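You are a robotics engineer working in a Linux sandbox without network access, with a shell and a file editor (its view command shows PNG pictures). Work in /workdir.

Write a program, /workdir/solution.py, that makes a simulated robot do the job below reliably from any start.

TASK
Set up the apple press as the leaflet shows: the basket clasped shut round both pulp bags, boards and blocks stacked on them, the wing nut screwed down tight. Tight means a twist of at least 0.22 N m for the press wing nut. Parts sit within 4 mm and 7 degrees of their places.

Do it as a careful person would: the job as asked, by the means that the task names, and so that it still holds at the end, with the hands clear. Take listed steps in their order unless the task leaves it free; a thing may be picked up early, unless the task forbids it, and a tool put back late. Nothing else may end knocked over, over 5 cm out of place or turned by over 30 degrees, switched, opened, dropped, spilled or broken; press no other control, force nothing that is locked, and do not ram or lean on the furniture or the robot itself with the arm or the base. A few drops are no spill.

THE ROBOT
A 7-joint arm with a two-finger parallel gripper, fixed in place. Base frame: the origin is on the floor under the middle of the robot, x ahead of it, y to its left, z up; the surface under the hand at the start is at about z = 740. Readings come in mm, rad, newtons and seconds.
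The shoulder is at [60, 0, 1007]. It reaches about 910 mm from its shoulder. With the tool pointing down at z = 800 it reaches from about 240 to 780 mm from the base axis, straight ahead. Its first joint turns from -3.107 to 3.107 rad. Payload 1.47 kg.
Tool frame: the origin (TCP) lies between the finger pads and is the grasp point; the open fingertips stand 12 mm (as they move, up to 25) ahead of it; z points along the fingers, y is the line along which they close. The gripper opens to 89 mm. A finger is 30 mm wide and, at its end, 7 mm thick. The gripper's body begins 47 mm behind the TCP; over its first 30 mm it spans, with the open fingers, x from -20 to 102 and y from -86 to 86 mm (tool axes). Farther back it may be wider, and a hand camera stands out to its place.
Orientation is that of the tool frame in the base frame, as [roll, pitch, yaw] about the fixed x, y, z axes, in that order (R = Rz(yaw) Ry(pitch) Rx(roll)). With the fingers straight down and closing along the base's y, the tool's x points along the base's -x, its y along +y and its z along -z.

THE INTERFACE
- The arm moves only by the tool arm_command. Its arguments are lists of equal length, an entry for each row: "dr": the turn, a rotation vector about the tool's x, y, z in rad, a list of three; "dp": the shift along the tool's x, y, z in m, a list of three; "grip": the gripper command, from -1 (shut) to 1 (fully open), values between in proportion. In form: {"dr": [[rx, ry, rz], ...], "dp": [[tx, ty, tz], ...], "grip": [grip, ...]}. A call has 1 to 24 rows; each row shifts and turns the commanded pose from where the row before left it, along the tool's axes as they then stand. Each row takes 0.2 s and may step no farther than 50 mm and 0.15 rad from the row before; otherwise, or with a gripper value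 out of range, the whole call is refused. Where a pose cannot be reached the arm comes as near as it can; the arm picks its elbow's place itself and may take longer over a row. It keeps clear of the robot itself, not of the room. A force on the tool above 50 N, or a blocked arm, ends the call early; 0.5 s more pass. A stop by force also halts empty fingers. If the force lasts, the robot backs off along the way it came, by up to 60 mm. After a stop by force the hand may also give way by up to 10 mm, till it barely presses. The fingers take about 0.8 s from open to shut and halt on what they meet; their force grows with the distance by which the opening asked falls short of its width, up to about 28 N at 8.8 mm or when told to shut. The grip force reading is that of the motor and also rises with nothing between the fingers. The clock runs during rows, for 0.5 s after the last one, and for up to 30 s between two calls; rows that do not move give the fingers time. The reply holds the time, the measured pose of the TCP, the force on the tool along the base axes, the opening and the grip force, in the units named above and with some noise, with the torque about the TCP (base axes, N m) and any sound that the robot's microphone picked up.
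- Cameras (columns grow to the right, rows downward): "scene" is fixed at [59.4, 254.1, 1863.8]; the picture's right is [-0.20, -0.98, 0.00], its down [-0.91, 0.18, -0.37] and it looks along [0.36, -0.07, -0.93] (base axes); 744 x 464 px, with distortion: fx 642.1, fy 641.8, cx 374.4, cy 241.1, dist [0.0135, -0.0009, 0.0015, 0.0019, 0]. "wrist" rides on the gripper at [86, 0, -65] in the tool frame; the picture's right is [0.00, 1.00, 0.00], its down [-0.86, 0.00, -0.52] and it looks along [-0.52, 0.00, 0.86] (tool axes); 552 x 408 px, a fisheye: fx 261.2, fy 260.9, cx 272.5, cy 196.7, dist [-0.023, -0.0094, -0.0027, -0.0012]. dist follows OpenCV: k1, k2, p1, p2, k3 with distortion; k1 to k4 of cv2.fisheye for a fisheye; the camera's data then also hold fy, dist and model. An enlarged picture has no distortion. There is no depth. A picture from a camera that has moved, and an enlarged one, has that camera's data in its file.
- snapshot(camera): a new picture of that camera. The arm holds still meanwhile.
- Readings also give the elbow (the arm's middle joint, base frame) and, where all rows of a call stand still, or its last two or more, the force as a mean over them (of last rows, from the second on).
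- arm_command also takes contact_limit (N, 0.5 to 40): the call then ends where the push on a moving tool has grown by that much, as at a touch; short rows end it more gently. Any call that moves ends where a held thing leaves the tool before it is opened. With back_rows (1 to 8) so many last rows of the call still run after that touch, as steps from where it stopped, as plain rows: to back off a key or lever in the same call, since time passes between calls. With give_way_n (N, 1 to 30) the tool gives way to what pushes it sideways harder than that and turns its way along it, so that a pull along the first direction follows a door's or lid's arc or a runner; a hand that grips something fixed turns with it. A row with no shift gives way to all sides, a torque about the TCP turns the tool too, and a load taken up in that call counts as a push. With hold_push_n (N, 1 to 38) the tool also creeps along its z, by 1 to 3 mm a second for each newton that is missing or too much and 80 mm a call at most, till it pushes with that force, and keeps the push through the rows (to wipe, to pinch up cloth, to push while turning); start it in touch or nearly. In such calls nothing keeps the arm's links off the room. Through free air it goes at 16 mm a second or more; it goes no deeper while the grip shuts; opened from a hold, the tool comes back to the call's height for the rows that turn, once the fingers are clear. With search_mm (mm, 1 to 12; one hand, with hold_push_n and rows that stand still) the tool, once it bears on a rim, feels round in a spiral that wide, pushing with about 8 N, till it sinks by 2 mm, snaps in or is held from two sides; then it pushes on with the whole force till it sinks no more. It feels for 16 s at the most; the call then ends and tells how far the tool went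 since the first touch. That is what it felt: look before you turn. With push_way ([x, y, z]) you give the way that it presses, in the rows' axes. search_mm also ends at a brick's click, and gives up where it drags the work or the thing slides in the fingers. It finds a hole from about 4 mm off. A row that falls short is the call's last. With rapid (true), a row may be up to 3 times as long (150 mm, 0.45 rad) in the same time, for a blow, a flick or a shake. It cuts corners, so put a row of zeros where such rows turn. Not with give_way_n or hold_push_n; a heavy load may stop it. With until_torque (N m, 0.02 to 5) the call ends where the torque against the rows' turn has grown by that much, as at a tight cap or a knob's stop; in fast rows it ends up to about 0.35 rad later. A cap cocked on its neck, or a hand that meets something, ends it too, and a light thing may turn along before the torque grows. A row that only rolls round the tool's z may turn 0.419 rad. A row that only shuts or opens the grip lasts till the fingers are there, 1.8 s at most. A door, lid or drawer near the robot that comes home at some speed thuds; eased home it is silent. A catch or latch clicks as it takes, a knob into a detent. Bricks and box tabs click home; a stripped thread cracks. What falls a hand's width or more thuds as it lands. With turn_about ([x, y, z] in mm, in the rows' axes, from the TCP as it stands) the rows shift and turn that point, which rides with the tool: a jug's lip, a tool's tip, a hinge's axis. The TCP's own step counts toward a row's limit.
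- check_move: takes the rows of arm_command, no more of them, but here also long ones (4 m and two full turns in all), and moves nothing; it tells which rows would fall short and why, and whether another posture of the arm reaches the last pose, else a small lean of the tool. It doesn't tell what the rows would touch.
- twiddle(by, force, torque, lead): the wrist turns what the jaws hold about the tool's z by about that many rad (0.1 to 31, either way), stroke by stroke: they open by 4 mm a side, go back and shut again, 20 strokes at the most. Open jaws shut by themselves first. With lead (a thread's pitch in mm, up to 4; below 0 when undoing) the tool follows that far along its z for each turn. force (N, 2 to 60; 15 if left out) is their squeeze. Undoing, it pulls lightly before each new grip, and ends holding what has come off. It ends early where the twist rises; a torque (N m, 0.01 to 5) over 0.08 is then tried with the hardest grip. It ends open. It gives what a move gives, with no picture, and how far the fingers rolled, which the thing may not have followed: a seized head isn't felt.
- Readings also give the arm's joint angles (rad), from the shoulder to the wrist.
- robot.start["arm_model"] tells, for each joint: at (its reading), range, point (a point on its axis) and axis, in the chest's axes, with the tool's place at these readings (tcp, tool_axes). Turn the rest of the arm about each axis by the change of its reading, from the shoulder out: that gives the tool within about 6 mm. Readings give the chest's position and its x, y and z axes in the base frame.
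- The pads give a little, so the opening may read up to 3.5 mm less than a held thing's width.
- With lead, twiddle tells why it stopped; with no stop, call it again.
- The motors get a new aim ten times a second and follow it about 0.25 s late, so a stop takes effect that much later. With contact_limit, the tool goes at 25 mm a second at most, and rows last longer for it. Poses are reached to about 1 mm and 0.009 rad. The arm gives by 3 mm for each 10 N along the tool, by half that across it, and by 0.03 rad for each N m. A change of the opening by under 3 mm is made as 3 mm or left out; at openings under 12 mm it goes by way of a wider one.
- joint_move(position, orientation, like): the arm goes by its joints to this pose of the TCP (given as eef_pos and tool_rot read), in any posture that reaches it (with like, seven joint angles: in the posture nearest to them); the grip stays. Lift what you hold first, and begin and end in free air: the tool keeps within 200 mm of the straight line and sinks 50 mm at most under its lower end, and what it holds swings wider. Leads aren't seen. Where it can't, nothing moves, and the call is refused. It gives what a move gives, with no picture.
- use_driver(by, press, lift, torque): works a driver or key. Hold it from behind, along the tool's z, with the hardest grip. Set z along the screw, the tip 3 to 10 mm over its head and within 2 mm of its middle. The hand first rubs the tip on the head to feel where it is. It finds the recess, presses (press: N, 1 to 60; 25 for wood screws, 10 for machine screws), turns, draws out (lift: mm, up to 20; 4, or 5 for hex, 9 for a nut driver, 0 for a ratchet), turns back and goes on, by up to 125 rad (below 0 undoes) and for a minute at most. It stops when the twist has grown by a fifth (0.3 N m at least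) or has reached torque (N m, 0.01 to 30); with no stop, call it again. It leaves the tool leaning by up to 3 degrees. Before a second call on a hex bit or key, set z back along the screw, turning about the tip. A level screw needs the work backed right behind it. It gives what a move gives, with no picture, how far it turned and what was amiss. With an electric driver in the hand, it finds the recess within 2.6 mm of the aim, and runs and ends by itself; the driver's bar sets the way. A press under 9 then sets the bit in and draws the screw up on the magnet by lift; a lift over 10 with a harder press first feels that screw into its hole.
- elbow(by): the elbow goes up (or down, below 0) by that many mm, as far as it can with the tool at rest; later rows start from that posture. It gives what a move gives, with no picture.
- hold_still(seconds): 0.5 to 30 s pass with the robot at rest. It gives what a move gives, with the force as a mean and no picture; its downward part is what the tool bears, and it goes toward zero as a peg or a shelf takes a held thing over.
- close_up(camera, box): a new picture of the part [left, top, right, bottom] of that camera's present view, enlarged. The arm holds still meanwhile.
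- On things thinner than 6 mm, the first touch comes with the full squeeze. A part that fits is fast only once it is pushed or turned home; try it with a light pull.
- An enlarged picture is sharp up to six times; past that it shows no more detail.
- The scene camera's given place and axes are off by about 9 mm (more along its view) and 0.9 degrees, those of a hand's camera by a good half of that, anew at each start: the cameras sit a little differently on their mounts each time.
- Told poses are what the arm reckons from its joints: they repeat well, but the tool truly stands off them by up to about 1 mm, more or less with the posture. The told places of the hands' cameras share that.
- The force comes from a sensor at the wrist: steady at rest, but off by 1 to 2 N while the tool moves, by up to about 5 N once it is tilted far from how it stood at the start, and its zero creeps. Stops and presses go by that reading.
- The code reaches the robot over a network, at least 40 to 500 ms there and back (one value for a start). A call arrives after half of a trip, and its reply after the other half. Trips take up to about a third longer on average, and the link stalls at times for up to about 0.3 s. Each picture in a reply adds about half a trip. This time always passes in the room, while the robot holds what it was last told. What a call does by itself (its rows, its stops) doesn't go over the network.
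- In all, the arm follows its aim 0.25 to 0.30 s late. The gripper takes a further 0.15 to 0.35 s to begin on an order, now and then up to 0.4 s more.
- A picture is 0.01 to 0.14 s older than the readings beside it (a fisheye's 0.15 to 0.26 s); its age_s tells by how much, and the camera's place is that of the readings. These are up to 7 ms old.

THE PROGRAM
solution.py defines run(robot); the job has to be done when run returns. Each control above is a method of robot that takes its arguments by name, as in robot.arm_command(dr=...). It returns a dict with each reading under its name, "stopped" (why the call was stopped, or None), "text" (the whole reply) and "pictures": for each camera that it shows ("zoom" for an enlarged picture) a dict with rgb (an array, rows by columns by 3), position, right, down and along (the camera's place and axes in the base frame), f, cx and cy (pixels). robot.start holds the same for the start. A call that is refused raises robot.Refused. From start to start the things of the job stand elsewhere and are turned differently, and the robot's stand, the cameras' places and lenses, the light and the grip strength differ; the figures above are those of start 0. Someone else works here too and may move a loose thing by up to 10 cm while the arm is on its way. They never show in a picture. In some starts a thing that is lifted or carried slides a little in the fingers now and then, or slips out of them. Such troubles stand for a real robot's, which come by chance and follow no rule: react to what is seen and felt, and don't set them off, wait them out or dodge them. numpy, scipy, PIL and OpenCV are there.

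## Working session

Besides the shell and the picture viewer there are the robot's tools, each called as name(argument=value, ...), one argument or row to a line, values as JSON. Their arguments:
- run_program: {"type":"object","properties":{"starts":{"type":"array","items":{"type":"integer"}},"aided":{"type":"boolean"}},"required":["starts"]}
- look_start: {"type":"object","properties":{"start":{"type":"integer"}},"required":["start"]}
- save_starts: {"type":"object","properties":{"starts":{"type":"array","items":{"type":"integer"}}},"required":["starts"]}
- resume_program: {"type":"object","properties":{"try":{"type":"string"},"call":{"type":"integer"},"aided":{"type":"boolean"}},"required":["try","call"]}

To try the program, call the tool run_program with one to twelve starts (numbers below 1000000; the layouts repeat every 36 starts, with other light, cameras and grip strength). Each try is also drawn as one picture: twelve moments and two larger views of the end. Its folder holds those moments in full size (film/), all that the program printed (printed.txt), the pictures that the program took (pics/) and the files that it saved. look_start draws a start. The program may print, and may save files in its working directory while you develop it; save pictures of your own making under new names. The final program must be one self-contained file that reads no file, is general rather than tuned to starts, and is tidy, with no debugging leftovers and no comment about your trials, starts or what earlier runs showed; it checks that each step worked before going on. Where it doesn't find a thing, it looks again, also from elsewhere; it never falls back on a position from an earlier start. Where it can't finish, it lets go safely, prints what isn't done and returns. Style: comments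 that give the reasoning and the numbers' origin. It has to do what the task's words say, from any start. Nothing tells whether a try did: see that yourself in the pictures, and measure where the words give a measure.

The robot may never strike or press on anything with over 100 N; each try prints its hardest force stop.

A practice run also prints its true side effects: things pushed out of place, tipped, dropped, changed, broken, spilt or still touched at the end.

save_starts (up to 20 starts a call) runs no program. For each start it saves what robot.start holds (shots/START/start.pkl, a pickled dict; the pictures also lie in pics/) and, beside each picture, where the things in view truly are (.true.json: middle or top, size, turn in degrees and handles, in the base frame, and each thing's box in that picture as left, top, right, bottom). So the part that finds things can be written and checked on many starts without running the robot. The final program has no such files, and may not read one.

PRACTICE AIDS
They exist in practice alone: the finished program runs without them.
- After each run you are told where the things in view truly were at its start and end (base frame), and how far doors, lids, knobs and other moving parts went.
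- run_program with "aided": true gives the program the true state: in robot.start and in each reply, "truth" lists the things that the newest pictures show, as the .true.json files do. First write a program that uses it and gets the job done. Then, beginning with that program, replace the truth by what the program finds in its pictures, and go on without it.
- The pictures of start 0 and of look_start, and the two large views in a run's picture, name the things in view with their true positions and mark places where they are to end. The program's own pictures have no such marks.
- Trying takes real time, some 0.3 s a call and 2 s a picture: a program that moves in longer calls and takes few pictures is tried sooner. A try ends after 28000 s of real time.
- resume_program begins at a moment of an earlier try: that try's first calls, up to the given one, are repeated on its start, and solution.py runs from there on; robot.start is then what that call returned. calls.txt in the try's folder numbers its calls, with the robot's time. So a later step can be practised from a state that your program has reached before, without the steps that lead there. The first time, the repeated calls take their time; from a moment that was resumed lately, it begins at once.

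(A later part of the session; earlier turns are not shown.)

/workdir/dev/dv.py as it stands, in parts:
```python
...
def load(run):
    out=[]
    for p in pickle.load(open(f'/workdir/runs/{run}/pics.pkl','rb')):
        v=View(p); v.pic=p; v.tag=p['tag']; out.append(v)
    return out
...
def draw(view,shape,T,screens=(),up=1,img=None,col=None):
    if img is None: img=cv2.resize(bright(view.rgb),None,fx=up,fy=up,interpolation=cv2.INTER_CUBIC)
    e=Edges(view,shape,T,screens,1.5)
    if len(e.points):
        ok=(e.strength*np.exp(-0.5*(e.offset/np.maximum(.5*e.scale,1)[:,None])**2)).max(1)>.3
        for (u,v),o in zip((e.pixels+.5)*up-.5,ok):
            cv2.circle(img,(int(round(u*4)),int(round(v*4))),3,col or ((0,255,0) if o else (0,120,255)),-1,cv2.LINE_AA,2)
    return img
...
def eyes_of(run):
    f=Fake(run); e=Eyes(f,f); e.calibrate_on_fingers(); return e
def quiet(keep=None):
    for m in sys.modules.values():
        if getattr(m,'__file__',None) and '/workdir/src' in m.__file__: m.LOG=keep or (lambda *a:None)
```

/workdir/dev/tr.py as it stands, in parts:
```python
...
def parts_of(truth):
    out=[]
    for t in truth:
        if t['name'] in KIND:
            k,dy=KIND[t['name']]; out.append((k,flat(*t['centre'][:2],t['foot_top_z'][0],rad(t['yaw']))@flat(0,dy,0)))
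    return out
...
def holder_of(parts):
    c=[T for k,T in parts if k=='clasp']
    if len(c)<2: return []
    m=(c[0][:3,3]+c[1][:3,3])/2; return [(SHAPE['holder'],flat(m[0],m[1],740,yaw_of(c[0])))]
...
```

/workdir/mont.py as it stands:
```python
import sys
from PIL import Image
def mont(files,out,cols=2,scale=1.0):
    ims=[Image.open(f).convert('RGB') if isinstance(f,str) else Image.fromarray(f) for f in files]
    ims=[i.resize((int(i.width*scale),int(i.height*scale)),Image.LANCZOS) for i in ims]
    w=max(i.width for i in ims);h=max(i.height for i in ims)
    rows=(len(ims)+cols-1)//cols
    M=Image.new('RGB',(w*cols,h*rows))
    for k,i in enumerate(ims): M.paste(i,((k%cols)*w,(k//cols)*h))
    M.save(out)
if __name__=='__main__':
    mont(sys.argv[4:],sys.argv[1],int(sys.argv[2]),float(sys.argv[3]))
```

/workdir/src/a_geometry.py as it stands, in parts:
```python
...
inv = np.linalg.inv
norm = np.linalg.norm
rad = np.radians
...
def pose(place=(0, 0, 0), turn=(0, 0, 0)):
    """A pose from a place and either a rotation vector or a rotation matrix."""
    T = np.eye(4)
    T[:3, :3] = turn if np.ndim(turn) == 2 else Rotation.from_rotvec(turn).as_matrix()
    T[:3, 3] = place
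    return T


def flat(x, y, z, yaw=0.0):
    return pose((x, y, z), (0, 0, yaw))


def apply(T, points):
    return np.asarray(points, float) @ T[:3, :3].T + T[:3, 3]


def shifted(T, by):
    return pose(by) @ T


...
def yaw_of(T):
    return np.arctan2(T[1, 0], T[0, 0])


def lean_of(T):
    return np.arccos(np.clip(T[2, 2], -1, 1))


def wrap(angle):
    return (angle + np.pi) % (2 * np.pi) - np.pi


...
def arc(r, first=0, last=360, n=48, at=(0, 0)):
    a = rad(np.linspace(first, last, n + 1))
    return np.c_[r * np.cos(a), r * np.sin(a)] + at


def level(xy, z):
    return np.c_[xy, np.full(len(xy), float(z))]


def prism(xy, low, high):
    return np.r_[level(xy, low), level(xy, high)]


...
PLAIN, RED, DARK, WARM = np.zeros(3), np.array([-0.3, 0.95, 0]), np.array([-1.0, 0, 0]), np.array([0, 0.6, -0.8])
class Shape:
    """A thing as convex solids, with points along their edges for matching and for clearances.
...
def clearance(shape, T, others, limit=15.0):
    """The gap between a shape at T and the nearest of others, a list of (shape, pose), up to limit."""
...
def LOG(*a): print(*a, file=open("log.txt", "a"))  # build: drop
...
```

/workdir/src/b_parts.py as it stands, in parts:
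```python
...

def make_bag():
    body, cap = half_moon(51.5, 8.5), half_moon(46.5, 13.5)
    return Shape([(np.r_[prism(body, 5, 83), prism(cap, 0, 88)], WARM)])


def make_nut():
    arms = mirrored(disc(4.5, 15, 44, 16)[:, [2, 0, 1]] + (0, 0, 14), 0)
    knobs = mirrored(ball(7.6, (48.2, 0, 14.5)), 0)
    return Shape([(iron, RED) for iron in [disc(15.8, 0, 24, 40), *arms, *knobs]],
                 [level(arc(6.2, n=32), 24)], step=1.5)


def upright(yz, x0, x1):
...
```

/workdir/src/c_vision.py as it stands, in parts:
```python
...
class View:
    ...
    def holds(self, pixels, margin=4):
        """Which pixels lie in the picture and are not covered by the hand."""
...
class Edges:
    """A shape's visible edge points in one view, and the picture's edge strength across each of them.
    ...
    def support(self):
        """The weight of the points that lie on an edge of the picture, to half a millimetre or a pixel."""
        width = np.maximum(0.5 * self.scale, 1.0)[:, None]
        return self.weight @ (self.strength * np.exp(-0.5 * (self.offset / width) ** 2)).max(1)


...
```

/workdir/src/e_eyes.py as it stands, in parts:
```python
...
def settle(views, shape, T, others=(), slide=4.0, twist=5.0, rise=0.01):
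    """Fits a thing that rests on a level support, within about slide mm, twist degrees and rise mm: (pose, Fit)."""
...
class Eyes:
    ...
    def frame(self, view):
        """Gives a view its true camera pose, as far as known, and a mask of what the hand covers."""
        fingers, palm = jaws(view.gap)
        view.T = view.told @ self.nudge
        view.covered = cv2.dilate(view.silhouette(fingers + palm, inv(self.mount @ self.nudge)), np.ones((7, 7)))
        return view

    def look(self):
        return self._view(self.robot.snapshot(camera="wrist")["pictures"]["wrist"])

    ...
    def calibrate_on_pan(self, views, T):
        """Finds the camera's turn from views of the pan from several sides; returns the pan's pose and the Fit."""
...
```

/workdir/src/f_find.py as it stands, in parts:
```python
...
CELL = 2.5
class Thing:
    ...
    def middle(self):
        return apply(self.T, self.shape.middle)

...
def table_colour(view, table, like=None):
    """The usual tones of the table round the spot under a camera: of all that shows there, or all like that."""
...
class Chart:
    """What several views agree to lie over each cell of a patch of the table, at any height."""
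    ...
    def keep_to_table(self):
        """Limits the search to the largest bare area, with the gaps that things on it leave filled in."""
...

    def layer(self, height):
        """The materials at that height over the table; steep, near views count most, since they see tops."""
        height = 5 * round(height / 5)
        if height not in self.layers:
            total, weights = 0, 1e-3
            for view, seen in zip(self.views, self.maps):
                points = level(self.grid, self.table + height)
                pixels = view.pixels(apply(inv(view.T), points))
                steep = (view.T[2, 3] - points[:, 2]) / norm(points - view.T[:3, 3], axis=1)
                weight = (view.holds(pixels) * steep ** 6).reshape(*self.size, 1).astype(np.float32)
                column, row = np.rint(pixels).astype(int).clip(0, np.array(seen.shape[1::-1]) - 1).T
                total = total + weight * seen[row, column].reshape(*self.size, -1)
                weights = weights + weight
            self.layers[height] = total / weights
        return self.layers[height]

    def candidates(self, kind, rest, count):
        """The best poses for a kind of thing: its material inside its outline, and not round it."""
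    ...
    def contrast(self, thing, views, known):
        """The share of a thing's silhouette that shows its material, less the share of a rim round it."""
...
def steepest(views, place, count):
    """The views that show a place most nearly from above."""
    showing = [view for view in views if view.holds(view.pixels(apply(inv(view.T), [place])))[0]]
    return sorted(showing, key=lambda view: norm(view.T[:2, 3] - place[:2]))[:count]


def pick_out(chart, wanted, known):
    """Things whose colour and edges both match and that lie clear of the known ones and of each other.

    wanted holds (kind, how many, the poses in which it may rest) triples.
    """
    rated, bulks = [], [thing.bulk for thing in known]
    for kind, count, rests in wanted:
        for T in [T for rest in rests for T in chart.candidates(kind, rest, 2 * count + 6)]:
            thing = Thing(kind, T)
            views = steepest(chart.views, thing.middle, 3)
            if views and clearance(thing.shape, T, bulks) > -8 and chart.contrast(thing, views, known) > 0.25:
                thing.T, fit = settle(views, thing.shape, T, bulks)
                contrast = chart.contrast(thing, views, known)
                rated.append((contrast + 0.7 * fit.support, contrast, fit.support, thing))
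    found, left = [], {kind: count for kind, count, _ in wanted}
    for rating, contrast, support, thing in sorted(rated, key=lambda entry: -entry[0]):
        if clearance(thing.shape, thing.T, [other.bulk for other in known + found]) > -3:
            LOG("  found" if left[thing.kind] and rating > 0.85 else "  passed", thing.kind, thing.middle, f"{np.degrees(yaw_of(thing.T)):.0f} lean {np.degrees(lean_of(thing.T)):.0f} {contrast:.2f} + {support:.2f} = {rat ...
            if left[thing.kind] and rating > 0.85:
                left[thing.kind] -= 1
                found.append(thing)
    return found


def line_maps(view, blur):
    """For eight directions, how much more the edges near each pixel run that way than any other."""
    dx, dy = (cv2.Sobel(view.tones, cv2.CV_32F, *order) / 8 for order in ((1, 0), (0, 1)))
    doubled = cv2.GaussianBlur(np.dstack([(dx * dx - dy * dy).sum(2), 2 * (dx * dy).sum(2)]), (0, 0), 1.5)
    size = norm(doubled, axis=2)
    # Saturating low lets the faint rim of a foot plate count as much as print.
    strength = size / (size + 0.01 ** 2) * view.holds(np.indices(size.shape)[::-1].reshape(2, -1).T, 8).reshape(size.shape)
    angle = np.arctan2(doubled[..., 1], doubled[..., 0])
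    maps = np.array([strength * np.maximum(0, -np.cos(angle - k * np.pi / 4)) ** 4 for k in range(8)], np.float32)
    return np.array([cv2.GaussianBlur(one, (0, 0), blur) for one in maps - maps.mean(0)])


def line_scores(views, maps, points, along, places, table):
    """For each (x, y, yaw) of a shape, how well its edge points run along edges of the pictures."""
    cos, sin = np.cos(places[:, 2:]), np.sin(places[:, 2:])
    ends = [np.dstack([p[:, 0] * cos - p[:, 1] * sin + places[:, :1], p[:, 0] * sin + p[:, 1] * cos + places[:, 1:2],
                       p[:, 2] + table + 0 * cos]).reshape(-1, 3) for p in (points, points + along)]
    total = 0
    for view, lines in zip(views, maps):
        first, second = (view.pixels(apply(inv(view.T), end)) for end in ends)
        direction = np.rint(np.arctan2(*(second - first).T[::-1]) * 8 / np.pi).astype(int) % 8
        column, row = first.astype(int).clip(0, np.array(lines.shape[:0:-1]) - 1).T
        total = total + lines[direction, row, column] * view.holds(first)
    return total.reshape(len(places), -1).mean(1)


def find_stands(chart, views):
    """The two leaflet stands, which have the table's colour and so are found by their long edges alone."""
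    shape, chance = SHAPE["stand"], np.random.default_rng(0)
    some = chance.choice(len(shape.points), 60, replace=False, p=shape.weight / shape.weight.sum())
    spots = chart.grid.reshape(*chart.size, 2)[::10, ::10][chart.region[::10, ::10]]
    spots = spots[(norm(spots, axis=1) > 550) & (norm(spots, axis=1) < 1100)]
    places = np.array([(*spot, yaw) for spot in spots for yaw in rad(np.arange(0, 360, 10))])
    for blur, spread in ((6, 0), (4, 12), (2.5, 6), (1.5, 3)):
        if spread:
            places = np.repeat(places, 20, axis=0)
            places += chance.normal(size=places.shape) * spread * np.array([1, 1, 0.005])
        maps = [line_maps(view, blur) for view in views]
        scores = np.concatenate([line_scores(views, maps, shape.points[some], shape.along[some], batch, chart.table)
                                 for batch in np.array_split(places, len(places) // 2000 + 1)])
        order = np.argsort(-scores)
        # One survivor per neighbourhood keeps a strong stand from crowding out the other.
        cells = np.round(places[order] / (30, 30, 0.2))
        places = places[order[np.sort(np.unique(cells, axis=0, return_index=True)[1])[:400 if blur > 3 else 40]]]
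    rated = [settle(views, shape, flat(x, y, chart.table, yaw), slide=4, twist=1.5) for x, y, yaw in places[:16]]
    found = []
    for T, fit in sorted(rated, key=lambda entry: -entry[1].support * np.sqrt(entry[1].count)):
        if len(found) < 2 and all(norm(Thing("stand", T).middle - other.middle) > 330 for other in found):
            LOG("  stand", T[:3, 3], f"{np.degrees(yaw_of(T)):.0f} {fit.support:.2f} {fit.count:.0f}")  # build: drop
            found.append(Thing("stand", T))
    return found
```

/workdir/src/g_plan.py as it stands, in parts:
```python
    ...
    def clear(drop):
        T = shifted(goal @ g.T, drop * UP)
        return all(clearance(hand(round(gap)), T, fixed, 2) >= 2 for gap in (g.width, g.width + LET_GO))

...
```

View /workdir/tmp/a.png

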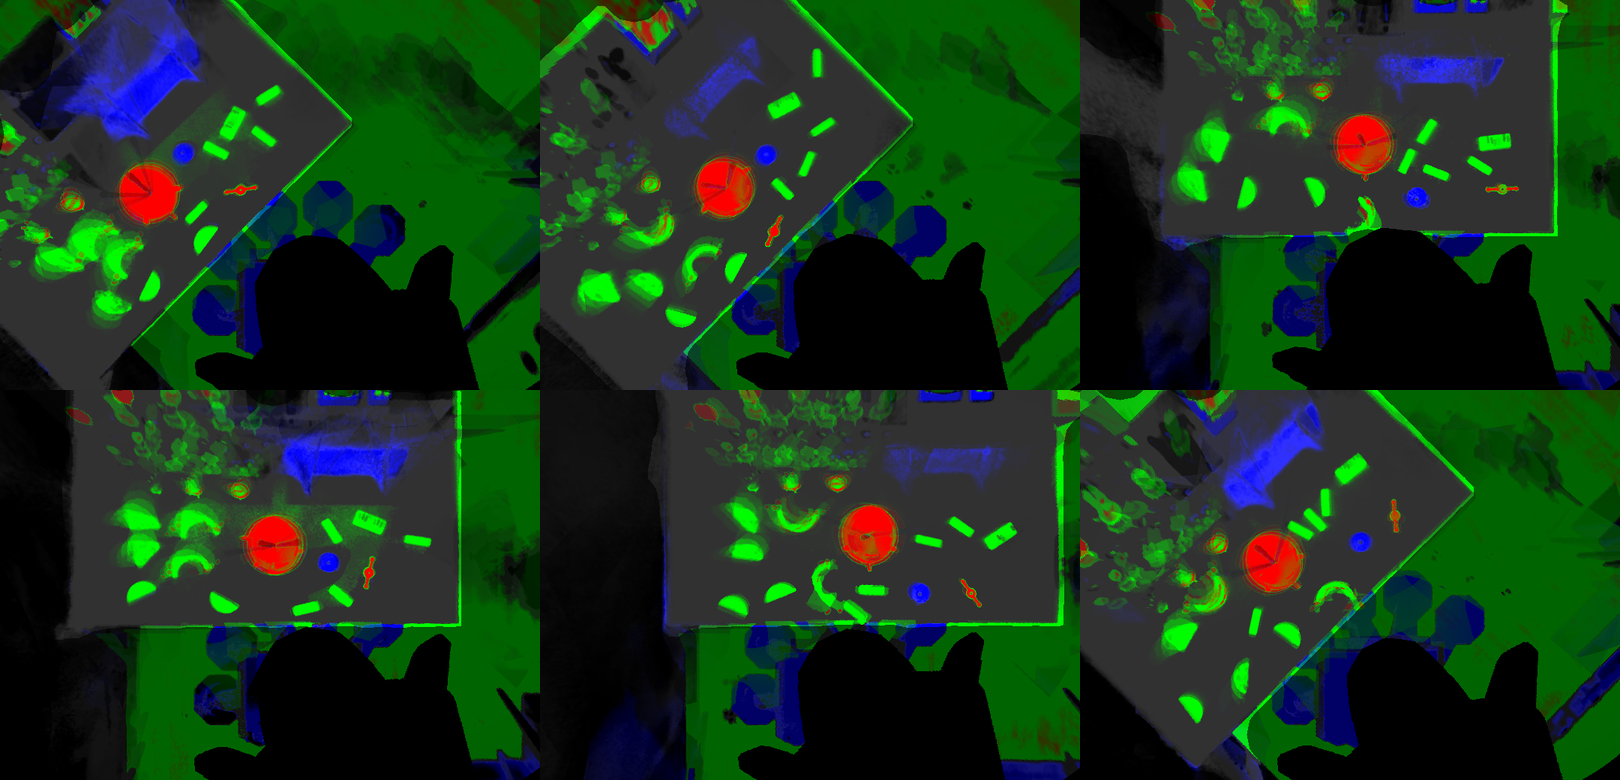

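```bash
cd /workdir/dev; export OMP_NUM_THREADS=1 OPENBLAS_NUM_THREADS=1; python - <<'E'
p='../src/f_find.py'; s=open(p).read()
a=s.index('def find_stands(')
s=s[:a]+'''def find_stands(chart, views):
    """The two leaflet stands, which have the table's colour and so are found by their long edges alone."""
    shape, chance, found = SHAPE["stand"], np.random.default_rng(0), []
    spots = chart.grid.reshape(*chart.size, 2)[::10, ::10][chart.region[::10, ::10]]
    spots = spots[(norm(spots, axis=1) > 550) & (norm(spots, axis=1) < 1100)]
    maps = {blur: [line_maps(view, blur) for view in views] for blur in (6, 4, 2.5, 1.5)}
    for _ in range(2):
        places = np.array([(*spot, yaw) for spot in spots for yaw in rad(np.arange(0, 360, 10))])
        for other in found:
            # Two stands cannot overlap, and searching beside the first keeps it from crowding out the second.
            middles = places[:, :2] + shape.middle[1] * np.c_[-np.sin(places[:, 2]), np.cos(places[:, 2])]
            places = places[norm(middles - other.middle[:2], axis=1) > 380]
        for blur, spread, keep in ((6, 0, 600), (4, 12, 300), (2.5, 6, 60), (1.5, 3, 12)):
            if spread:
                places = np.repeat(places, 20, axis=0)
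                places += chance.normal(size=places.shape) * spread * np.array([1, 1, 0.005])
            scores = np.concatenate([line_scores(views, maps[blur], batch, chart.table)
                                     for batch in np.array_split(places, len(places) // 2000 + 1)])
            places = places[np.argsort(-scores)]
            # One survivor per neighbourhood keeps the candidates diverse.
            places = places[np.sort(np.unique(np.round(places / (30, 30, 0.2)), axis=0, return_index=True)[1])[:keep]]
        T, fit = max((settle(views, shape, flat(x, y, chart.table, yaw), slide=4, twist=1.5) for x, y, yaw in places),
                     key=lambda entry: entry[1].support * np.sqrt(entry[1].count))
        LOG("  stand", T[:3, 3], f"{np.degrees(yaw_of(T)):.0f} {fit.support:.2f} {fit.count:.0f}")  # build: drop
        found.append(Thing("stand", T))
    return found
'''
s=s.replace('''def line_scores(views, maps, points, along, places, table):
    """For each (x, y, yaw) of a shape, how well its edge points run along edges of the pictures."""
''','''def line_scores(views, maps, places, table):
    """For each (x, y, yaw) of a stand, how well the rims of its board and foot run along edges of the pictures."""
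    rims = np.array([[(-210, 0, 2), (-210, 150, 264), (210, 150, 264), (210, 0, 2), (-210, 0, 2)],
                     [(-210, 0, 2), (-210, 194, 2), (210, 194, 2), (210, 0, 2), (-210, 0, 2)]], float)
    runs = np.diff(rims, axis=1).reshape(-1, 3)
    points = np.concatenate([rims[:, :-1].reshape(-1, 3) + share * runs for share in np.arange(0.1, 1, 0.16)])
    along = np.tile(runs / 200, (6, 1))
''')
open(p,'w').write(s)
E
cat > t5.py <<'E'
from dv import *
out=[]; quiet(lambda *a:out.append(a))
for s in map(int,sys.argv[1:]):
    e=eyes_of(f'013_start{s}'); V=[e.look() for _ in range(9)]; t1=time.time(); tr=pickle.load(open(f'../runs/013_start{s}/truth.pkl','rb'))
    c=Chart(V,740,table_colour(e.first,740),(-250,-750),(1050,1050)); c.keep_to_table(); out.clear()
    st=find_stands(c,V[1::2]); print(s,[(o[1].round(),o[2]) for o in out],[(t['centre'][:2],t['yaw']) for t in tr if t['name']=='leaflet'],round(time.time()-t1))
E
(python t5.py 1 5 8 & python t5.py 18 7 21; wait)
```

```text
18 [(array([ 870., -108.,  740.]), '90 0.44 1423'), (array([685., 375., 740.]), '-93 0.44 1335')] [([771.0, -110.0], 90.0), ([780.0, 367.0], -93.0)] 8
7 [(array([702., 182., 740.]), '-90 0.49 1272'), (array([ 876., -312.,  740.]), '90 0.48 1244')] [([771.0, -310.0], 90.0), ([793.0, 182.0], -90.0)] 8
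21 [(array([876., 434., 740.]), '135 0.50 1776'), (array([1036.,   54.,  740.]), '-135 0.45 1052')] [([480.0, 711.0], -45.0)] 8
1 [(array([804., 576., 740.]), '135 0.51 1803'), (array([263., 862., 740.]), '-48 0.48 859')] [] 8
5 [(array([807., 506., 740.]), '135 0.43 1839'), (array([324., 740., 740.]), '-46 0.41 968')] [([729.0, 432.0], 135.0)] 8
8 [(array([ 874., -161.,  740.]), '90 0.50 1428'), (array([706., 365., 740.]), '-89 0.48 1361')] [([771.0, -160.0], 90.0), ([797.0, 365.0], -89.0)] 8
```

```bash
cd /workdir/dev; export OMP_NUM_THREADS=1 OPENBLAS_NUM_THREADS=1; cat > q1.py <<'E'
from dv import *
out=[]; quiet(lambda *a:out.append(a))
s=21
e=eyes_of(f'013_start{s}'); V=[e.look() for _ in range(9)]; W=V[1::2]
T,fit=settle(W,SHAPE['stand'],flat(416,647,740,rad(-45)),slide=4,twist=1.5); print(T[:3,3],np.degrees(yaw_of(T)),fit.support,fit.count)
P=np.array([[*T[:2,3],yaw_of(T)],[1036,54,rad(-135)],[876,434,rad(135)]])
for b in (6,4,2.5,1.5): print(b,line_scores(W,[line_maps(v,b) for v in W],P,740)*100)
ims=[]
for v in W[1:]:
    im=draw(v,SHAPE['stand'],inv(v.T)@T); ims.append(draw(v,SHAPE['stand'],inv(v.T)@flat(1036,54,740,rad(-135)),img=im))
mont(ims,'../tmp/a.png',3)
E
python q1.py
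```

```text
[417.9 647.7 740. ] -44.7455761324119 0.4318611070234799 1060.2549272996152
6 [49.6 45.7 65.4]
4 [63.6 55.3 83.1]
2.5 [76.  63.2 98.9]
1.5 [ 82.5  66.1 108.9]
```

View /workdir/tmp/a.png

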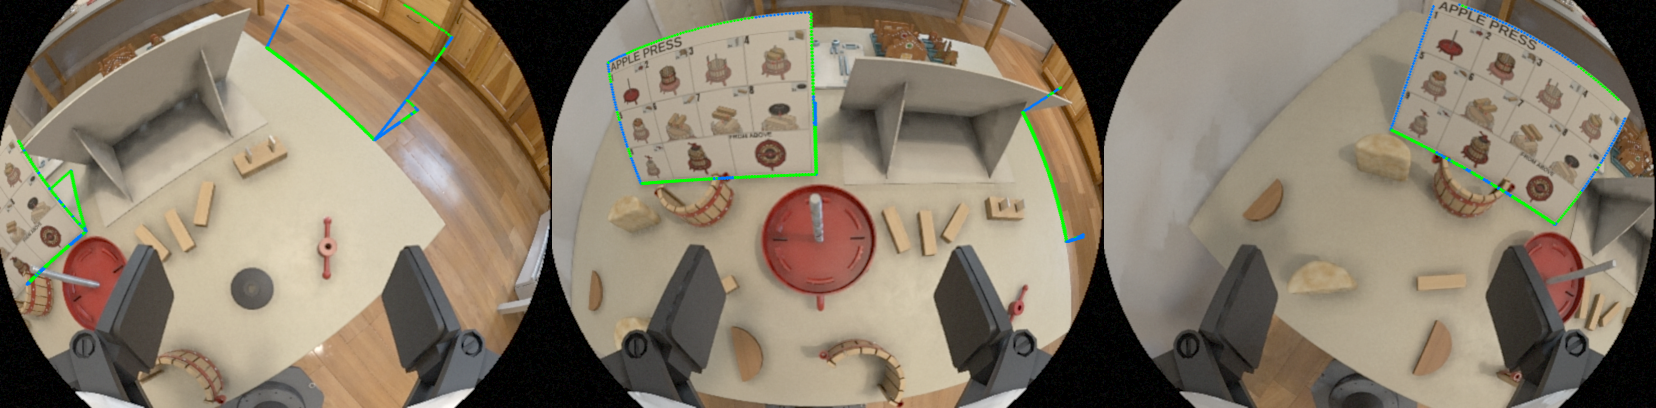

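```bash
cd /workdir/dev; export OMP_NUM_THREADS=1 OPENBLAS_NUM_THREADS=1; python - <<'E'
p='../src/f_find.py'; s=open(p).read()
a=s.index('        places = np.array([(*spot, yaw) for spot'); b=s.index('        for blur, spread, keep')
s=s[:a]+'''        places = np.array([(*spot - apply(flat(0, 0, 0, yaw), shape.middle)[:2], yaw)
                           for spot in spots for yaw in rad(np.arange(0, 360, 10))])
'''+s[b:]
s=s.replace('(1.5, 3, 12))','(1.5, 3, 4))')
s=s.replace('''        found.append(Thing("stand", T))
    return found
''','''        found.append(Thing("stand", T))
        # Two stands cannot overlap, and searching beside the first keeps it from crowding out the second.
        spots = spots[norm(spots - found[0].middle[:2], axis=1) > 380]
    return found
''')
s=s.replace("spots = spots[(norm(spots, axis=1) > 550) & (norm(spots, axis=1) < 1100)]","spots = spots[norm(spots, axis=1) > 600]")
a=s.index('def pick_out('); b=s.index('def line_maps(')
s=s[:a]+'''def pick_out(chart, wanted, known):
    """Things whose colour and edges both match and that lie clear of the known ones and of each other.

    wanted holds (kind, how many, the poses in which it may rest) triples.
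    """
    rated, bulks = [], [thing.bulk for thing in known]
    for kind, count, rests in wanted:
        for T in [T for rest in rests for T in chart.candidates(kind, rest, 3 * count + 6)]:
            thing = Thing(kind, T)
            views = steepest(chart.views, thing.middle, 3)
            if views and not crowded(thing, known, 8) and chart.contrast(thing, views, known) > 0.25:
                thing.T, fit = settle(views, thing.shape, T, bulks)
                thing.why = chart.contrast(thing, views, known), fit.support, fit.shown  # build: drop
                rated.append((chart.contrast(thing, views, known) + 0.7 * fit.support, thing))
    found, left = [], {kind: count for kind, count, _ in wanted}
    for rating, thing in sorted(rated, key=lambda entry: -entry[0]):
        if not crowded(thing, known + found, 3):
            LOG("  found" if left[thing.kind] and rating > 0.8 else "  passed", thing.kind, thing.middle, f"{np.degrees(yaw_of(thing.T)):.0f} lean {np.degrees(lean_of(thing.T)):.0f}", np.array(thing.why) * 100, round(rating, 2)) if rating > 0.65 else 0  # build: drop
            if left[thing.kind] and rating > 0.8:
                left[thing.kind] -= 1
                found.append(thing)
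    return found


'''+s[b:]
s=s.replace('''def pick_out(''','''def crowded(thing, others, depth):
    """Whether a thing would lie that deep in one of the others."""
    return (any(norm(thing.middle - other.middle) < 15 for other in others)
            or clearance(thing.shape, thing.T, [other.bulk for other in others]) < -depth)


def pick_out(''')
s=s.replace('''    def layer(self''','''    def keep_before(self, stands):
        """Leaves out what lies under or behind the stands, where print and shadows mimic parts."""
        for stand in stands:
            local = apply(inv(stand.T), level(self.grid, self.table))[:, :2]
            behind = local[:, 1] > 0 if inv(stand.T)[1, 3] < 0 else local[:, 1] < 194
            self.region &= ~(behind & (np.abs(local[:, 0]) < 230)).reshape(self.size)

    def layer(self''')
s+='''

def turn_of_keys(views, T):
    """The pan's pose turned so that its keys lie where the views show least of the red floor."""
    keys = level(np.c_[np.r_[-72:-51:3, 54:73:3], np.zeros(14)], 47)

    def redness(U):
        pixels = [view.pixels(apply(inv(view.T) @ U, keys)) for view in views]
        return np.mean([view.tones[row, column, :2].sum() for view, some in zip(views, pixels)
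                        for column, row in some[view.holds(some)].astype(int)])

    return min((T @ flat(0, 0, 0, yaw) for yaw in rad(np.arange(180))), key=redness)
'''
open(p,'w').write(s)
E
cat > t5.py <<'E'
from dv import *
from tr import parts_of
out=[]; quiet(lambda *a:out.append(a))
I=[np.eye(4)]
for s in map(int,sys.argv[2:]):
    run=f'{sys.argv[1]}_start{s}'
    e=eyes_of(run); V=[e.look() for _ in range(9)]; t1=time.time(); tr=pickle.load(open(f'../runs/{run}/truth.pkl','rb')); tp=parts_of(tr)
    c=Chart(V,740,table_colour(e.first,740),(-250,-750),(1050,1050)); c.keep_to_table()
    pan=pick_out(c,[('pan',1,I)],[])[0]; Z=[e.look() for _ in range(4)]; out.clear()
    pan.T=turn_of_keys(Z,settle(Z,SHAPE['pan'],pan.T,twist=.1)[0]); pan.T,fit=e.calibrate_on_pan(Z,pan.T); tpan=[T for k,T in tp if k=='pan'][0]
    txt=[f'{out[0][1]}{out[0][2]} pan {pan.T[:3,3]-tpan[:3,3]} {np.degrees(wrap(2*(yaw_of(pan.T)-yaw_of(tpan))))/2:.1f} {fit.support:.2f}']
    V=[e.frame(v) for v in V]; c=Chart(V,pan.T[2,3],table_colour(e.first,740),(-250,-750),(1050,1050)); c.keep_to_table(); out.clear()
    st=find_stands(c,V[1::2]); txt+=[f'{o[1][:2].round()} {o[2]}' for o in out]; out.clear(); c.keep_before(st)
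    known=pick_out(c,[(k,n,I) for k,n in dict(basket=2,bag=2,holder=1,board=2,nut=1,plate=1,block=4).items()],st+[pan])
    for o in out:
        k=o[1]; er=min([norm(o[2]-apply(T,SHAPE[k].middle)) for k2,T in tp if k2==k] or [0]); ok='found' in o[0]
        if not(ok and er<4 and o[5]>1.1): txt.append(f"{'' if ok else '-'}{k} e{er:.0f} {o[4].round()}={o[5]}")
    print(s,len(known),'; '.join(txt),round(time.time()-t1))
E
(python t5.py 013 1 5 8 & python t5.py 013 18 7 21; wait)
```

```text
18 12 [1.  5.9 8.5][ 3.   1.6 -0.4] pan [ 0.1  0.8 -0.9] 0.3 0.66; [ 875. -108.] 90 0.46 1430; [688. 377.] -93 0.40 1334; board e4 [97. 69. 84.]=1.45; basket e6 [85. 46. 61.]=1.18; bag e5 [81. 48. 84.]=1.15; -block e131 [44. 53. 86.]=0.8; -board e567 [42. 52. 90.]=0.78; -block e116 [37. 50. 86.]=0.72 25
7 13 [5.  0.4 0.8][-1.1 -1.6 -0. ] pan [-0.4  0.  -1.1] -0.0 0.66; [701. 185.] -90 0.50 1275; [ 874. -311.] 90 0.48 1244; bag e5 [88. 42. 82.]=1.17; bag e17 [61. 34. 79.]=0.85 24
21 12 [-1.5  3.5 17. ][-1.3 -1.4 -1. ] pan [ 1.5 -0.6 -0.2] -0.2 0.66; [874. 433.] 135 0.48 1775; [416. 647.] -45 0.46 1061; basket e3 [77. 45. 61.]=1.09 23
1 13 [-1.3  3.1  5.1][ 0.5  1.1 -2.7] pan [ 0.4 -0.2 -0.9] 0.2 0.69; [803. 576.] 135 0.51 1806; [261. 861.] -48 0.48 859; basket e2 [74. 48. 58.]=1.07; -holder e0 [59. 54. 82.]=0.97; bag e5 [64. 43. 77.]=0.95; basket e4 [58. 48. 67.]=0.92 25
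5 12 [ 3.3 -0.  -3.5][-0.1 -0.6  0.5] pan [ 1.1  0.  -0.7] 0.7 0.65; [804. 504.] 135 0.42 1841; [789. -53.] 45 0.26 1232; block e4 [92. 67. 81.]=1.39; block e4 [84. 68. 84.]=1.32; bag e6 [92. 49. 83.]=1.26; nut e4 [75. 59. 82.]=1.16; basket e3 [76. 42. 61.]=1.05; -block e163 [43. 46. 83.]=0.76 26
8 11 [-5.9  4.4 -3.9][ 0.7 -0.5 -0.8] pan [ 0.7  0.1 -0.2] 0.2 0.67; [ 875. -162.] 90 0.50 1428; [706. 365.] -89 0.47 1363; basket e5 [86. 50. 60.]=1.21; bag e8 [88. 45. 85.]=1.19; bag e12 [75. 39. 84.]=1.02; -holder e0 [51. 47. 65.]=0.84; -bag e533 [47. 43. 47.]=0.77; -block e201 [46. 36. 77.]=0.72 22
```

```bash
cd /workdir/dev; export OMP_NUM_THREADS=1 OPENBLAS_NUM_THREADS=1; cat > q1.py <<'E'
from dv import *
from tr import parts_of,holder_of
out=[]; quiet(lambda *a:out.append(a)); I=[np.eye(4)]; ims=[]
for s in (7,8,21,1):
    run=f'013_start{s}'
    e=eyes_of(run); V=[e.look() for _ in range(9)]; tr=pickle.load(open(f'../runs/{run}/truth.pkl','rb')); tp=parts_of(tr); Z=[e.look() for _ in range(4)]
    e.calibrate_on_pan(Z,[T for k,T in tp if k=='pan'][0]); V=[e.frame(v) for v in V]; c=Chart(V,739.4,table_colour(e.first,740),(-250,-750),(1050,1050))
    for k,T in [x for x in tp if x[0]=='bag']+[('holder',holder_of(tp)[0][1])]:
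        t=Thing(k,T); W=steepest(V,t.middle,3); T2,fit=settle(W,t.shape,T,slide=2,twist=2); t.T=T2
        print(s,k,(inv(T)@T2)[:2,3],round(c.contrast(t,W,[]),2),round(fit.support,2),end=' | ')
        v=W[0]; u=v.pixels(apply(inv(v.T),[t.middle]))[0].astype(int).clip(50,350+np.array([150,0]))
        im=draw(v,t.shape,inv(v.T)@T,up=3); m=cv2.resize((c.maps[V.index(v)][...,[1,0,4]]*(255,255,90)).astype(np.uint8),None,fx=3,fy=3)
        ims+=[x[3*u[1]-135:3*u[1]+135,3*u[0]-135:3*u[0]+135] for x in(im,m)]
    print()
mont(ims,'../tmp/a.png',6)
E
python q1.py
```

```text
7 bag [-3.4 -0.9] 0.89 0.5 | 7 bag [-2.6  0.4] 0.89 0.45 | 7 holder [0.2 2.4] 0.83 0.74 | 
8 bag [3.3 3.8] 0.92 0.54 | 8 bag [1.6 5.1] 0.94 0.55 | 8 holder [0.2 3. ] 0.86 0.78 | 
21 bag [0.1 2.7] 0.93 0.52 | 21 bag [1.1 1.7] 0.83 0.46 | 21 holder [-0.1  2.1] 0.88 0.74 | 
1 bag [1.4 2.2] 0.75 0.52 | 1 bag [1.  0.9] 0.81 0.5 | 1 holder [-0.2  2.3] 0.81 0.76 | 
```

View /workdir/tmp/a.png

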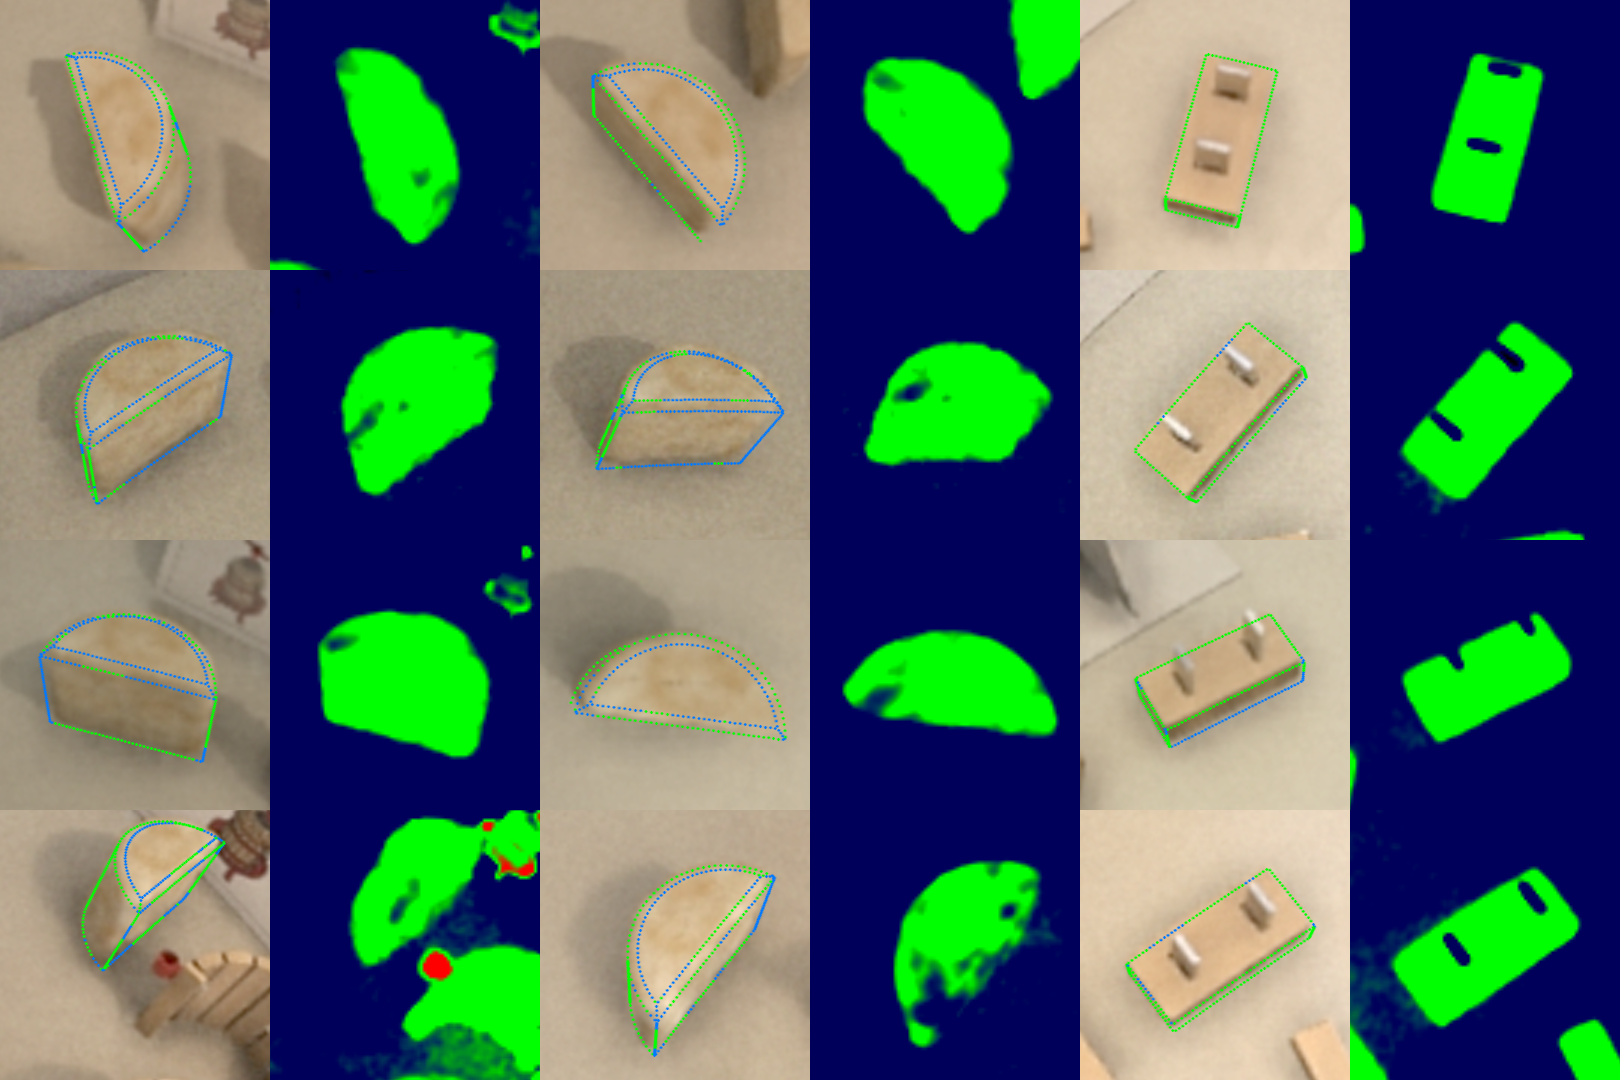

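```bash
cd /workdir/dev; export OMP_NUM_THREADS=1 OPENBLAS_NUM_THREADS=1; cat > q1.py <<'E'
from dv import *
from tr import parts_of,holder_of
from scipy.optimize import minimize
quiet(); data=[]
for s in (7,8,21,1,5,18):
    run=f'013_start{s}'
    e=eyes_of(run); V=[e.look() for _ in range(9)]; tr=pickle.load(open(f'../runs/{run}/truth.pkl','rb')); tp=parts_of(tr); Z=[e.look() for _ in range(4)]
    e.calibrate_on_pan(Z,[T for k,T in tp if k=='pan'][0]); V=[e.frame(v) for v in V]
    for k,T in [x for x in tp if x[0]=='bag']:
        T=shifted(T,(0,0,-.6))
        for v in steepest(V,apply(T,(0,30,44)),3): data.append((v,T))
def bag(r,c,rc,rv,top,bot):
    a=np.degrees(np.arcsin((c+rc)/(r-rc))); x=(r-rc)*np.cos(rad(a)); rings=[]
    for t in rad([0,30,60,90]):
        d=rv*(1-np.cos(t)); q=max(rc-d,.3)
        o=np.r_[arc(r-d,a,180-a,18),arc(q,180-a,270,4,(-x,c+rc))[1:],arc(q,-90,a,4,(x,c+rc))[:-1]]
        rings.append(prism(o,bot+rv*(1-np.sin(t)),top-rv*(1-np.sin(t))))
    return Shape([(np.concatenate(rings),WARM)])
def score(p):
    sh=bag(*p); E=[Edges(v,sh,inv(v.T)@T,(),3) for v,T in data]; return -sum(e.support() for e in E)/sum(e.weight.sum() for e in E)
p=np.array([51.,9,6,5,87,0]); best=score(p); print(best)
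for step in(1.5,.7):
  for it in range(2):
    for i in range(6):
        for d in(step,-step):
            q=p.copy(); q[i]+=d
            if q[3]>q[2]: continue
            sc=score(q)
            if sc<best: p,best=q,sc; break
  print(p,best)
sh=bag(*p)
for v in range(0,len(data),3):
    T=data[v][1]; T2,f=settle([d[0] for d in data[v:v+3]],sh,T@flat(3,-3,0,.05)); print((inv(T)@T2@pose((0,30,0)))[:2,3]-(0,30),round(np.degrees(yaw_of(inv(T)@T2))),round(f.support,2),end='; ')
E
python q1.py
```

```text
-0.46449492459325115
[52.5 10.5  4.5  3.5 88.5  3. ] -0.5422985563637857
[51.8  9.8  5.9  3.5 89.2  4.4] -0.5590361038682281
[-1.9 -1.9] 0 0.66; [-3.  -1.5] 1 0.61; [3.2 1.4] 0 0.71; [1.5 2.3] 1 0.74; [ 0.3 -0.4] 0 0.76; [2.  0.5] 0 0.7; [ 0.9 -0.3] -1 0.61; [ 1.4 -1.4] 0 0.63; [2.8 1.6] 0 0.69; [-2.6 -2.1] -2 0.66; [-2.5 -1.1] 1 0.69; [-1.   1.6] 2 0.64; 
```

```bash
cd /workdir/dev; export OMP_NUM_THREADS=1 OPENBLAS_NUM_THREADS=1; python - <<'E'
p='../src/b_parts.py'; s=open(p).read()
a=s.index('def make_bag'); b=s.index('def make_nut')
s=s[:a]+'''def make_bag():
    """A half cylinder rounded by 6 mm at its corners and 4 mm at its ends, so that only its outline shows."""
    rings = []
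    for bend in rad([0, 30, 60, 90]):
        inset, short = 4 * (1 - np.cos(bend)), 4 * (1 - np.sin(bend))
        outline = np.r_[arc(51.8 - inset, 20, 160, 18), arc(6 - inset, 185, 270, 3, (-43, 15.5)),
                        arc(6 - inset, -90, -5, 3, (43, 15.5))]
        rings.append(prism(outline, 2 + short, 88.5 - short))
    return Shape([(np.concatenate(rings), WARM)])


'''+s[b:]
open(p,'w').write(s)
p='../src/f_find.py'; s=open(p).read()
s=s.replace('rad(np.arange(0, 360, 10))','rad(np.arange(0, 360, 6))')
open(p,'w').write(s)
p='t5.py'; s=open(p).read()
s=s.replace("from tr import parts_of","from tr import parts_of,holder_of").replace("tp=parts_of(tr)","tp=parts_of(tr); tp+=[('holder',holder_of(tp)[0][1])]").replace("er<4 and","er<7 and").replace("print(s,len(known),","print(s,collections.Counter(k for k,T in tp if k not in('pan','clasp'))-collections.Counter(t.kind for t in known),")
open(p,'w').write(s)
E
(python t5.py 013 1 5 8 & python t5.py 013 18 7 21; wait)
```

```text
18 Counter({'holder': 1}) [1.  5.9 8.5][ 3.   1.6 -0.4] pan [ 0.1  0.8 -0.9] 0.3 0.66; [ 875. -108.] 90 0.46 1430; [688. 376.] -93 0.40 1334; -block e131 [44. 53. 86.]=0.8; -board e567 [42. 52. 90.]=0.78; -bag e757 [44. 42. 71.]=0.73; -block e116 [37. 50. 86.]=0.72 23
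7 Counter() [5.  0.4 0.8][-1.1 -1.6 -0. ] pan [-0.4  0.  -1.1] -0.0 0.66; [701. 185.] -90 0.50 1275; [ 874. -311.] 90 0.48 1244 23
21 Counter({'holder': 1}) [-1.5  3.5 17. ][-1.3 -1.4 -1. ] pan [ 1.5 -0.6 -0.2] -0.2 0.66; [874. 433.] 135 0.48 1775; [416. 647.] -45 0.46 1061; basket e3 [77. 45. 61.]=1.09 24
1 Counter() [-1.3  3.1  5.1][ 0.5  1.1 -2.7] pan [ 0.4 -0.2 -0.9] 0.2 0.69; [803. 576.] 135 0.51 1806; [261. 861.] -48 0.48 858; basket e2 [74. 48. 58.]=1.07; -holder e21 [59. 54. 82.]=0.97; basket e4 [58. 48. 67.]=0.92 24
5 Counter({'block': 1}) [ 3.3 -0.  -3.5][-0.1 -0.6  0.5] pan [ 1.1  0.  -0.7] 0.7 0.65; [804. 504.] 135 0.42 1841; [789. -53.] 45 0.26 1232; basket e3 [76. 42. 61.]=1.05; -block e163 [43. 46. 83.]=0.76 25
8 Counter({'basket': 1, 'nut': 1}) [-5.9  4.4 -3.9][ 0.7 -0.5 -0.8] pan [ 0.7  0.1 -0.2] 0.2 0.67; [706. 365.] -89 0.47 1363; [ 875. -162.] 90 0.50 1428; -bag e534 [48. 57. 45.]=0.88; -holder e530 [51. 47. 65.]=0.84; -block e201 [46. 36. 77.]=0.72 24
```

```bash
cd /workdir/dev; export OMP_NUM_THREADS=1 OPENBLAS_NUM_THREADS=1; cat > q1.py <<'E'
from dv import *
from tr import parts_of,holder_of
out=[]; quiet(lambda *a:out.append(a)); I=[np.eye(4)]; ims=[]
for s,kind in ((18,'holder'),(21,'holder'),(8,'nut'),(8,'basket'),(5,'block')):
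    run=f'013_start{s}'
    e=eyes_of(run); V=[e.look() for _ in range(9)]; tr=pickle.load(open(f'../runs/{run}/truth.pkl','rb')); tp=parts_of(tr); Z=[e.look() for _ in range(4)]; tp+=[('holder',holder_of(tp)[0][1])]
    e.calibrate_on_pan(Z,[T for k,T in tp if k=='pan'][0]); V=[e.frame(v) for v in V]; c=Chart(V,739.4,table_colour(e.first,740),(-250,-750),(1050,1050)); c.keep_to_table()
    C=c.candidates(kind,I[0],18)
    for T in [T for k,T in tp if k==kind]:
        t=Thing(kind,T); d=[norm(apply(U,t.shape.middle)-t.middle) for U in C]; i=int(np.argmin(d)); u=Thing(kind,C[i]); W=steepest(V,t.middle,3); c0=c.contrast(u,W,[])
        u.T,f=settle(W,u.shape,u.T)
        print(s,kind,i,round(d[i]),np.degrees(wrap(yaw_of(C[i])-yaw_of(T))).round(),round(c0,2),'->',(u.middle-t.middle).round(),round(c.contrast(u,W,[]),2),round(f.support,2))
    if s==5:
        W=V[1::2]; P=np.array([[324,740,rad(-46)],[789,-53,rad(45)]]); print([line_scores(W,[line_maps(v,b) for v in W],P,740)*100 for b in (6,4,2.5,1.5)], c.region[tuple(((np.array([393,807])-c.low)/CELL).astype(int))])
E
python q1.py
```

```text
18 holder 11 8 0.0 0.35 -> [ 3.  2. -1.] 0.63 0.76
21 holder 10 11 179.0 0.45 -> [ 2.  2. -1.] 0.88 0.74
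8 nut 9 2 -180.0 0.58 -> [ 2. -1. -1.] 0.59 0.75
8 basket 1 6 0.0 0.91 -> [ 3.  4. -1.] 0.91 0.49
8 basket 0 4 -1.0 0.86 -> [ 4.  3. -1.] 0.86 0.5
5 block 2 4 0.0 0.94 -> [ 3.  3. -1.] 0.92 0.67
5 block 1 3 -2.0 0.89 -> [ 3.  1. -1.] 0.89 0.71
5 block 0 2 -180.0 0.8 -> [ 4.  2. -1.] 0.83 0.68
5 block 3 4 179.0 0.85 -> [ 6.  0. -1.] 0.85 0.74
[array([48.7, 64.3], dtype=float32), array([62.1, 78.7], dtype=float32), array([73.8, 89.2], dtype=float32), array([80.7, 93.1], dtype=float32)] True
```

```bash
cd /workdir/dev; export OMP_NUM_THREADS=1 OPENBLAS_NUM_THREADS=1; cat > q1.py <<'E'
from dv import *
from tr import parts_of,holder_of
out=[]; quiet(lambda *a:out.append(a)); I=[np.eye(4)]; ims=[]
for s,kinds in ((21,['holder']),(8,['nut','basket'])):
    run=f'013_start{s}'
    e=eyes_of(run); V=[e.look() for _ in range(9)]; tr=pickle.load(open(f'../runs/{run}/truth.pkl','rb')); tp=parts_of(tr); Z=[e.look() for _ in range(4)]; tp+=[('holder',holder_of(tp)[0][1])]
    e.calibrate_on_pan(Z,[T for k,T in tp if k=='pan'][0]); V=[e.frame(v) for v in V]; c=Chart(V,739.4,table_colour(e.first,740),(-250,-750),(1050,1050)); c.keep_to_table()
    st=find_stands(c,V[1::2]); c.keep_before(st)
    for kind in kinds:
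        print(s,kind,[apply(U,SHAPE[kind].middle)[:2].round().tolist() for U in c.candidates(kind,I[0],12)])
        for T in [T for k,T in tp if k==kind]: print('   true',Thing(kind,T).middle,clearance(SHAPE[kind],T,[t.bulk for t in st]))
    L=c.layer(20); ims.append(np.clip((L[...,[1,0,2]]*255+L[...,[4]]*50)*(.4+.6*c.region[...,None]),0,255).astype(np.uint8)[::-1,::-1])
mont(ims,'../tmp/a.png',2)
E
python q1.py
```

```text
21 holder [[-10.0, 670.0], [240.0, 352.0], [90.0, 510.0], [575.0, 312.0], [610.0, 262.0], [275.0, 460.0], [670.0, 225.0], [228.0, 692.0], [375.0, 228.0], [-112.0, 492.0], [778.0, 135.0], [218.0, 728.0]]
   true [785.  143.5 752. ] 15.0
8 nut [[650.0, 95.0], [645.0, 132.0], [522.0, 172.0], [625.0, 60.0], [608.0, 45.0], [485.0, 80.0], [602.0, 165.0], [582.0, 172.0], [538.0, 152.0], [418.0, -360.0], [582.0, 138.0], [418.0, -322.0]]
   true [ 416. -359.  752.] 15.0
8 basket [[632.0, 348.0], [322.0, 108.0]]
   true [318.  104.1 787. ] 15.0
   true [628.9 345.  787. ] 15.0
```

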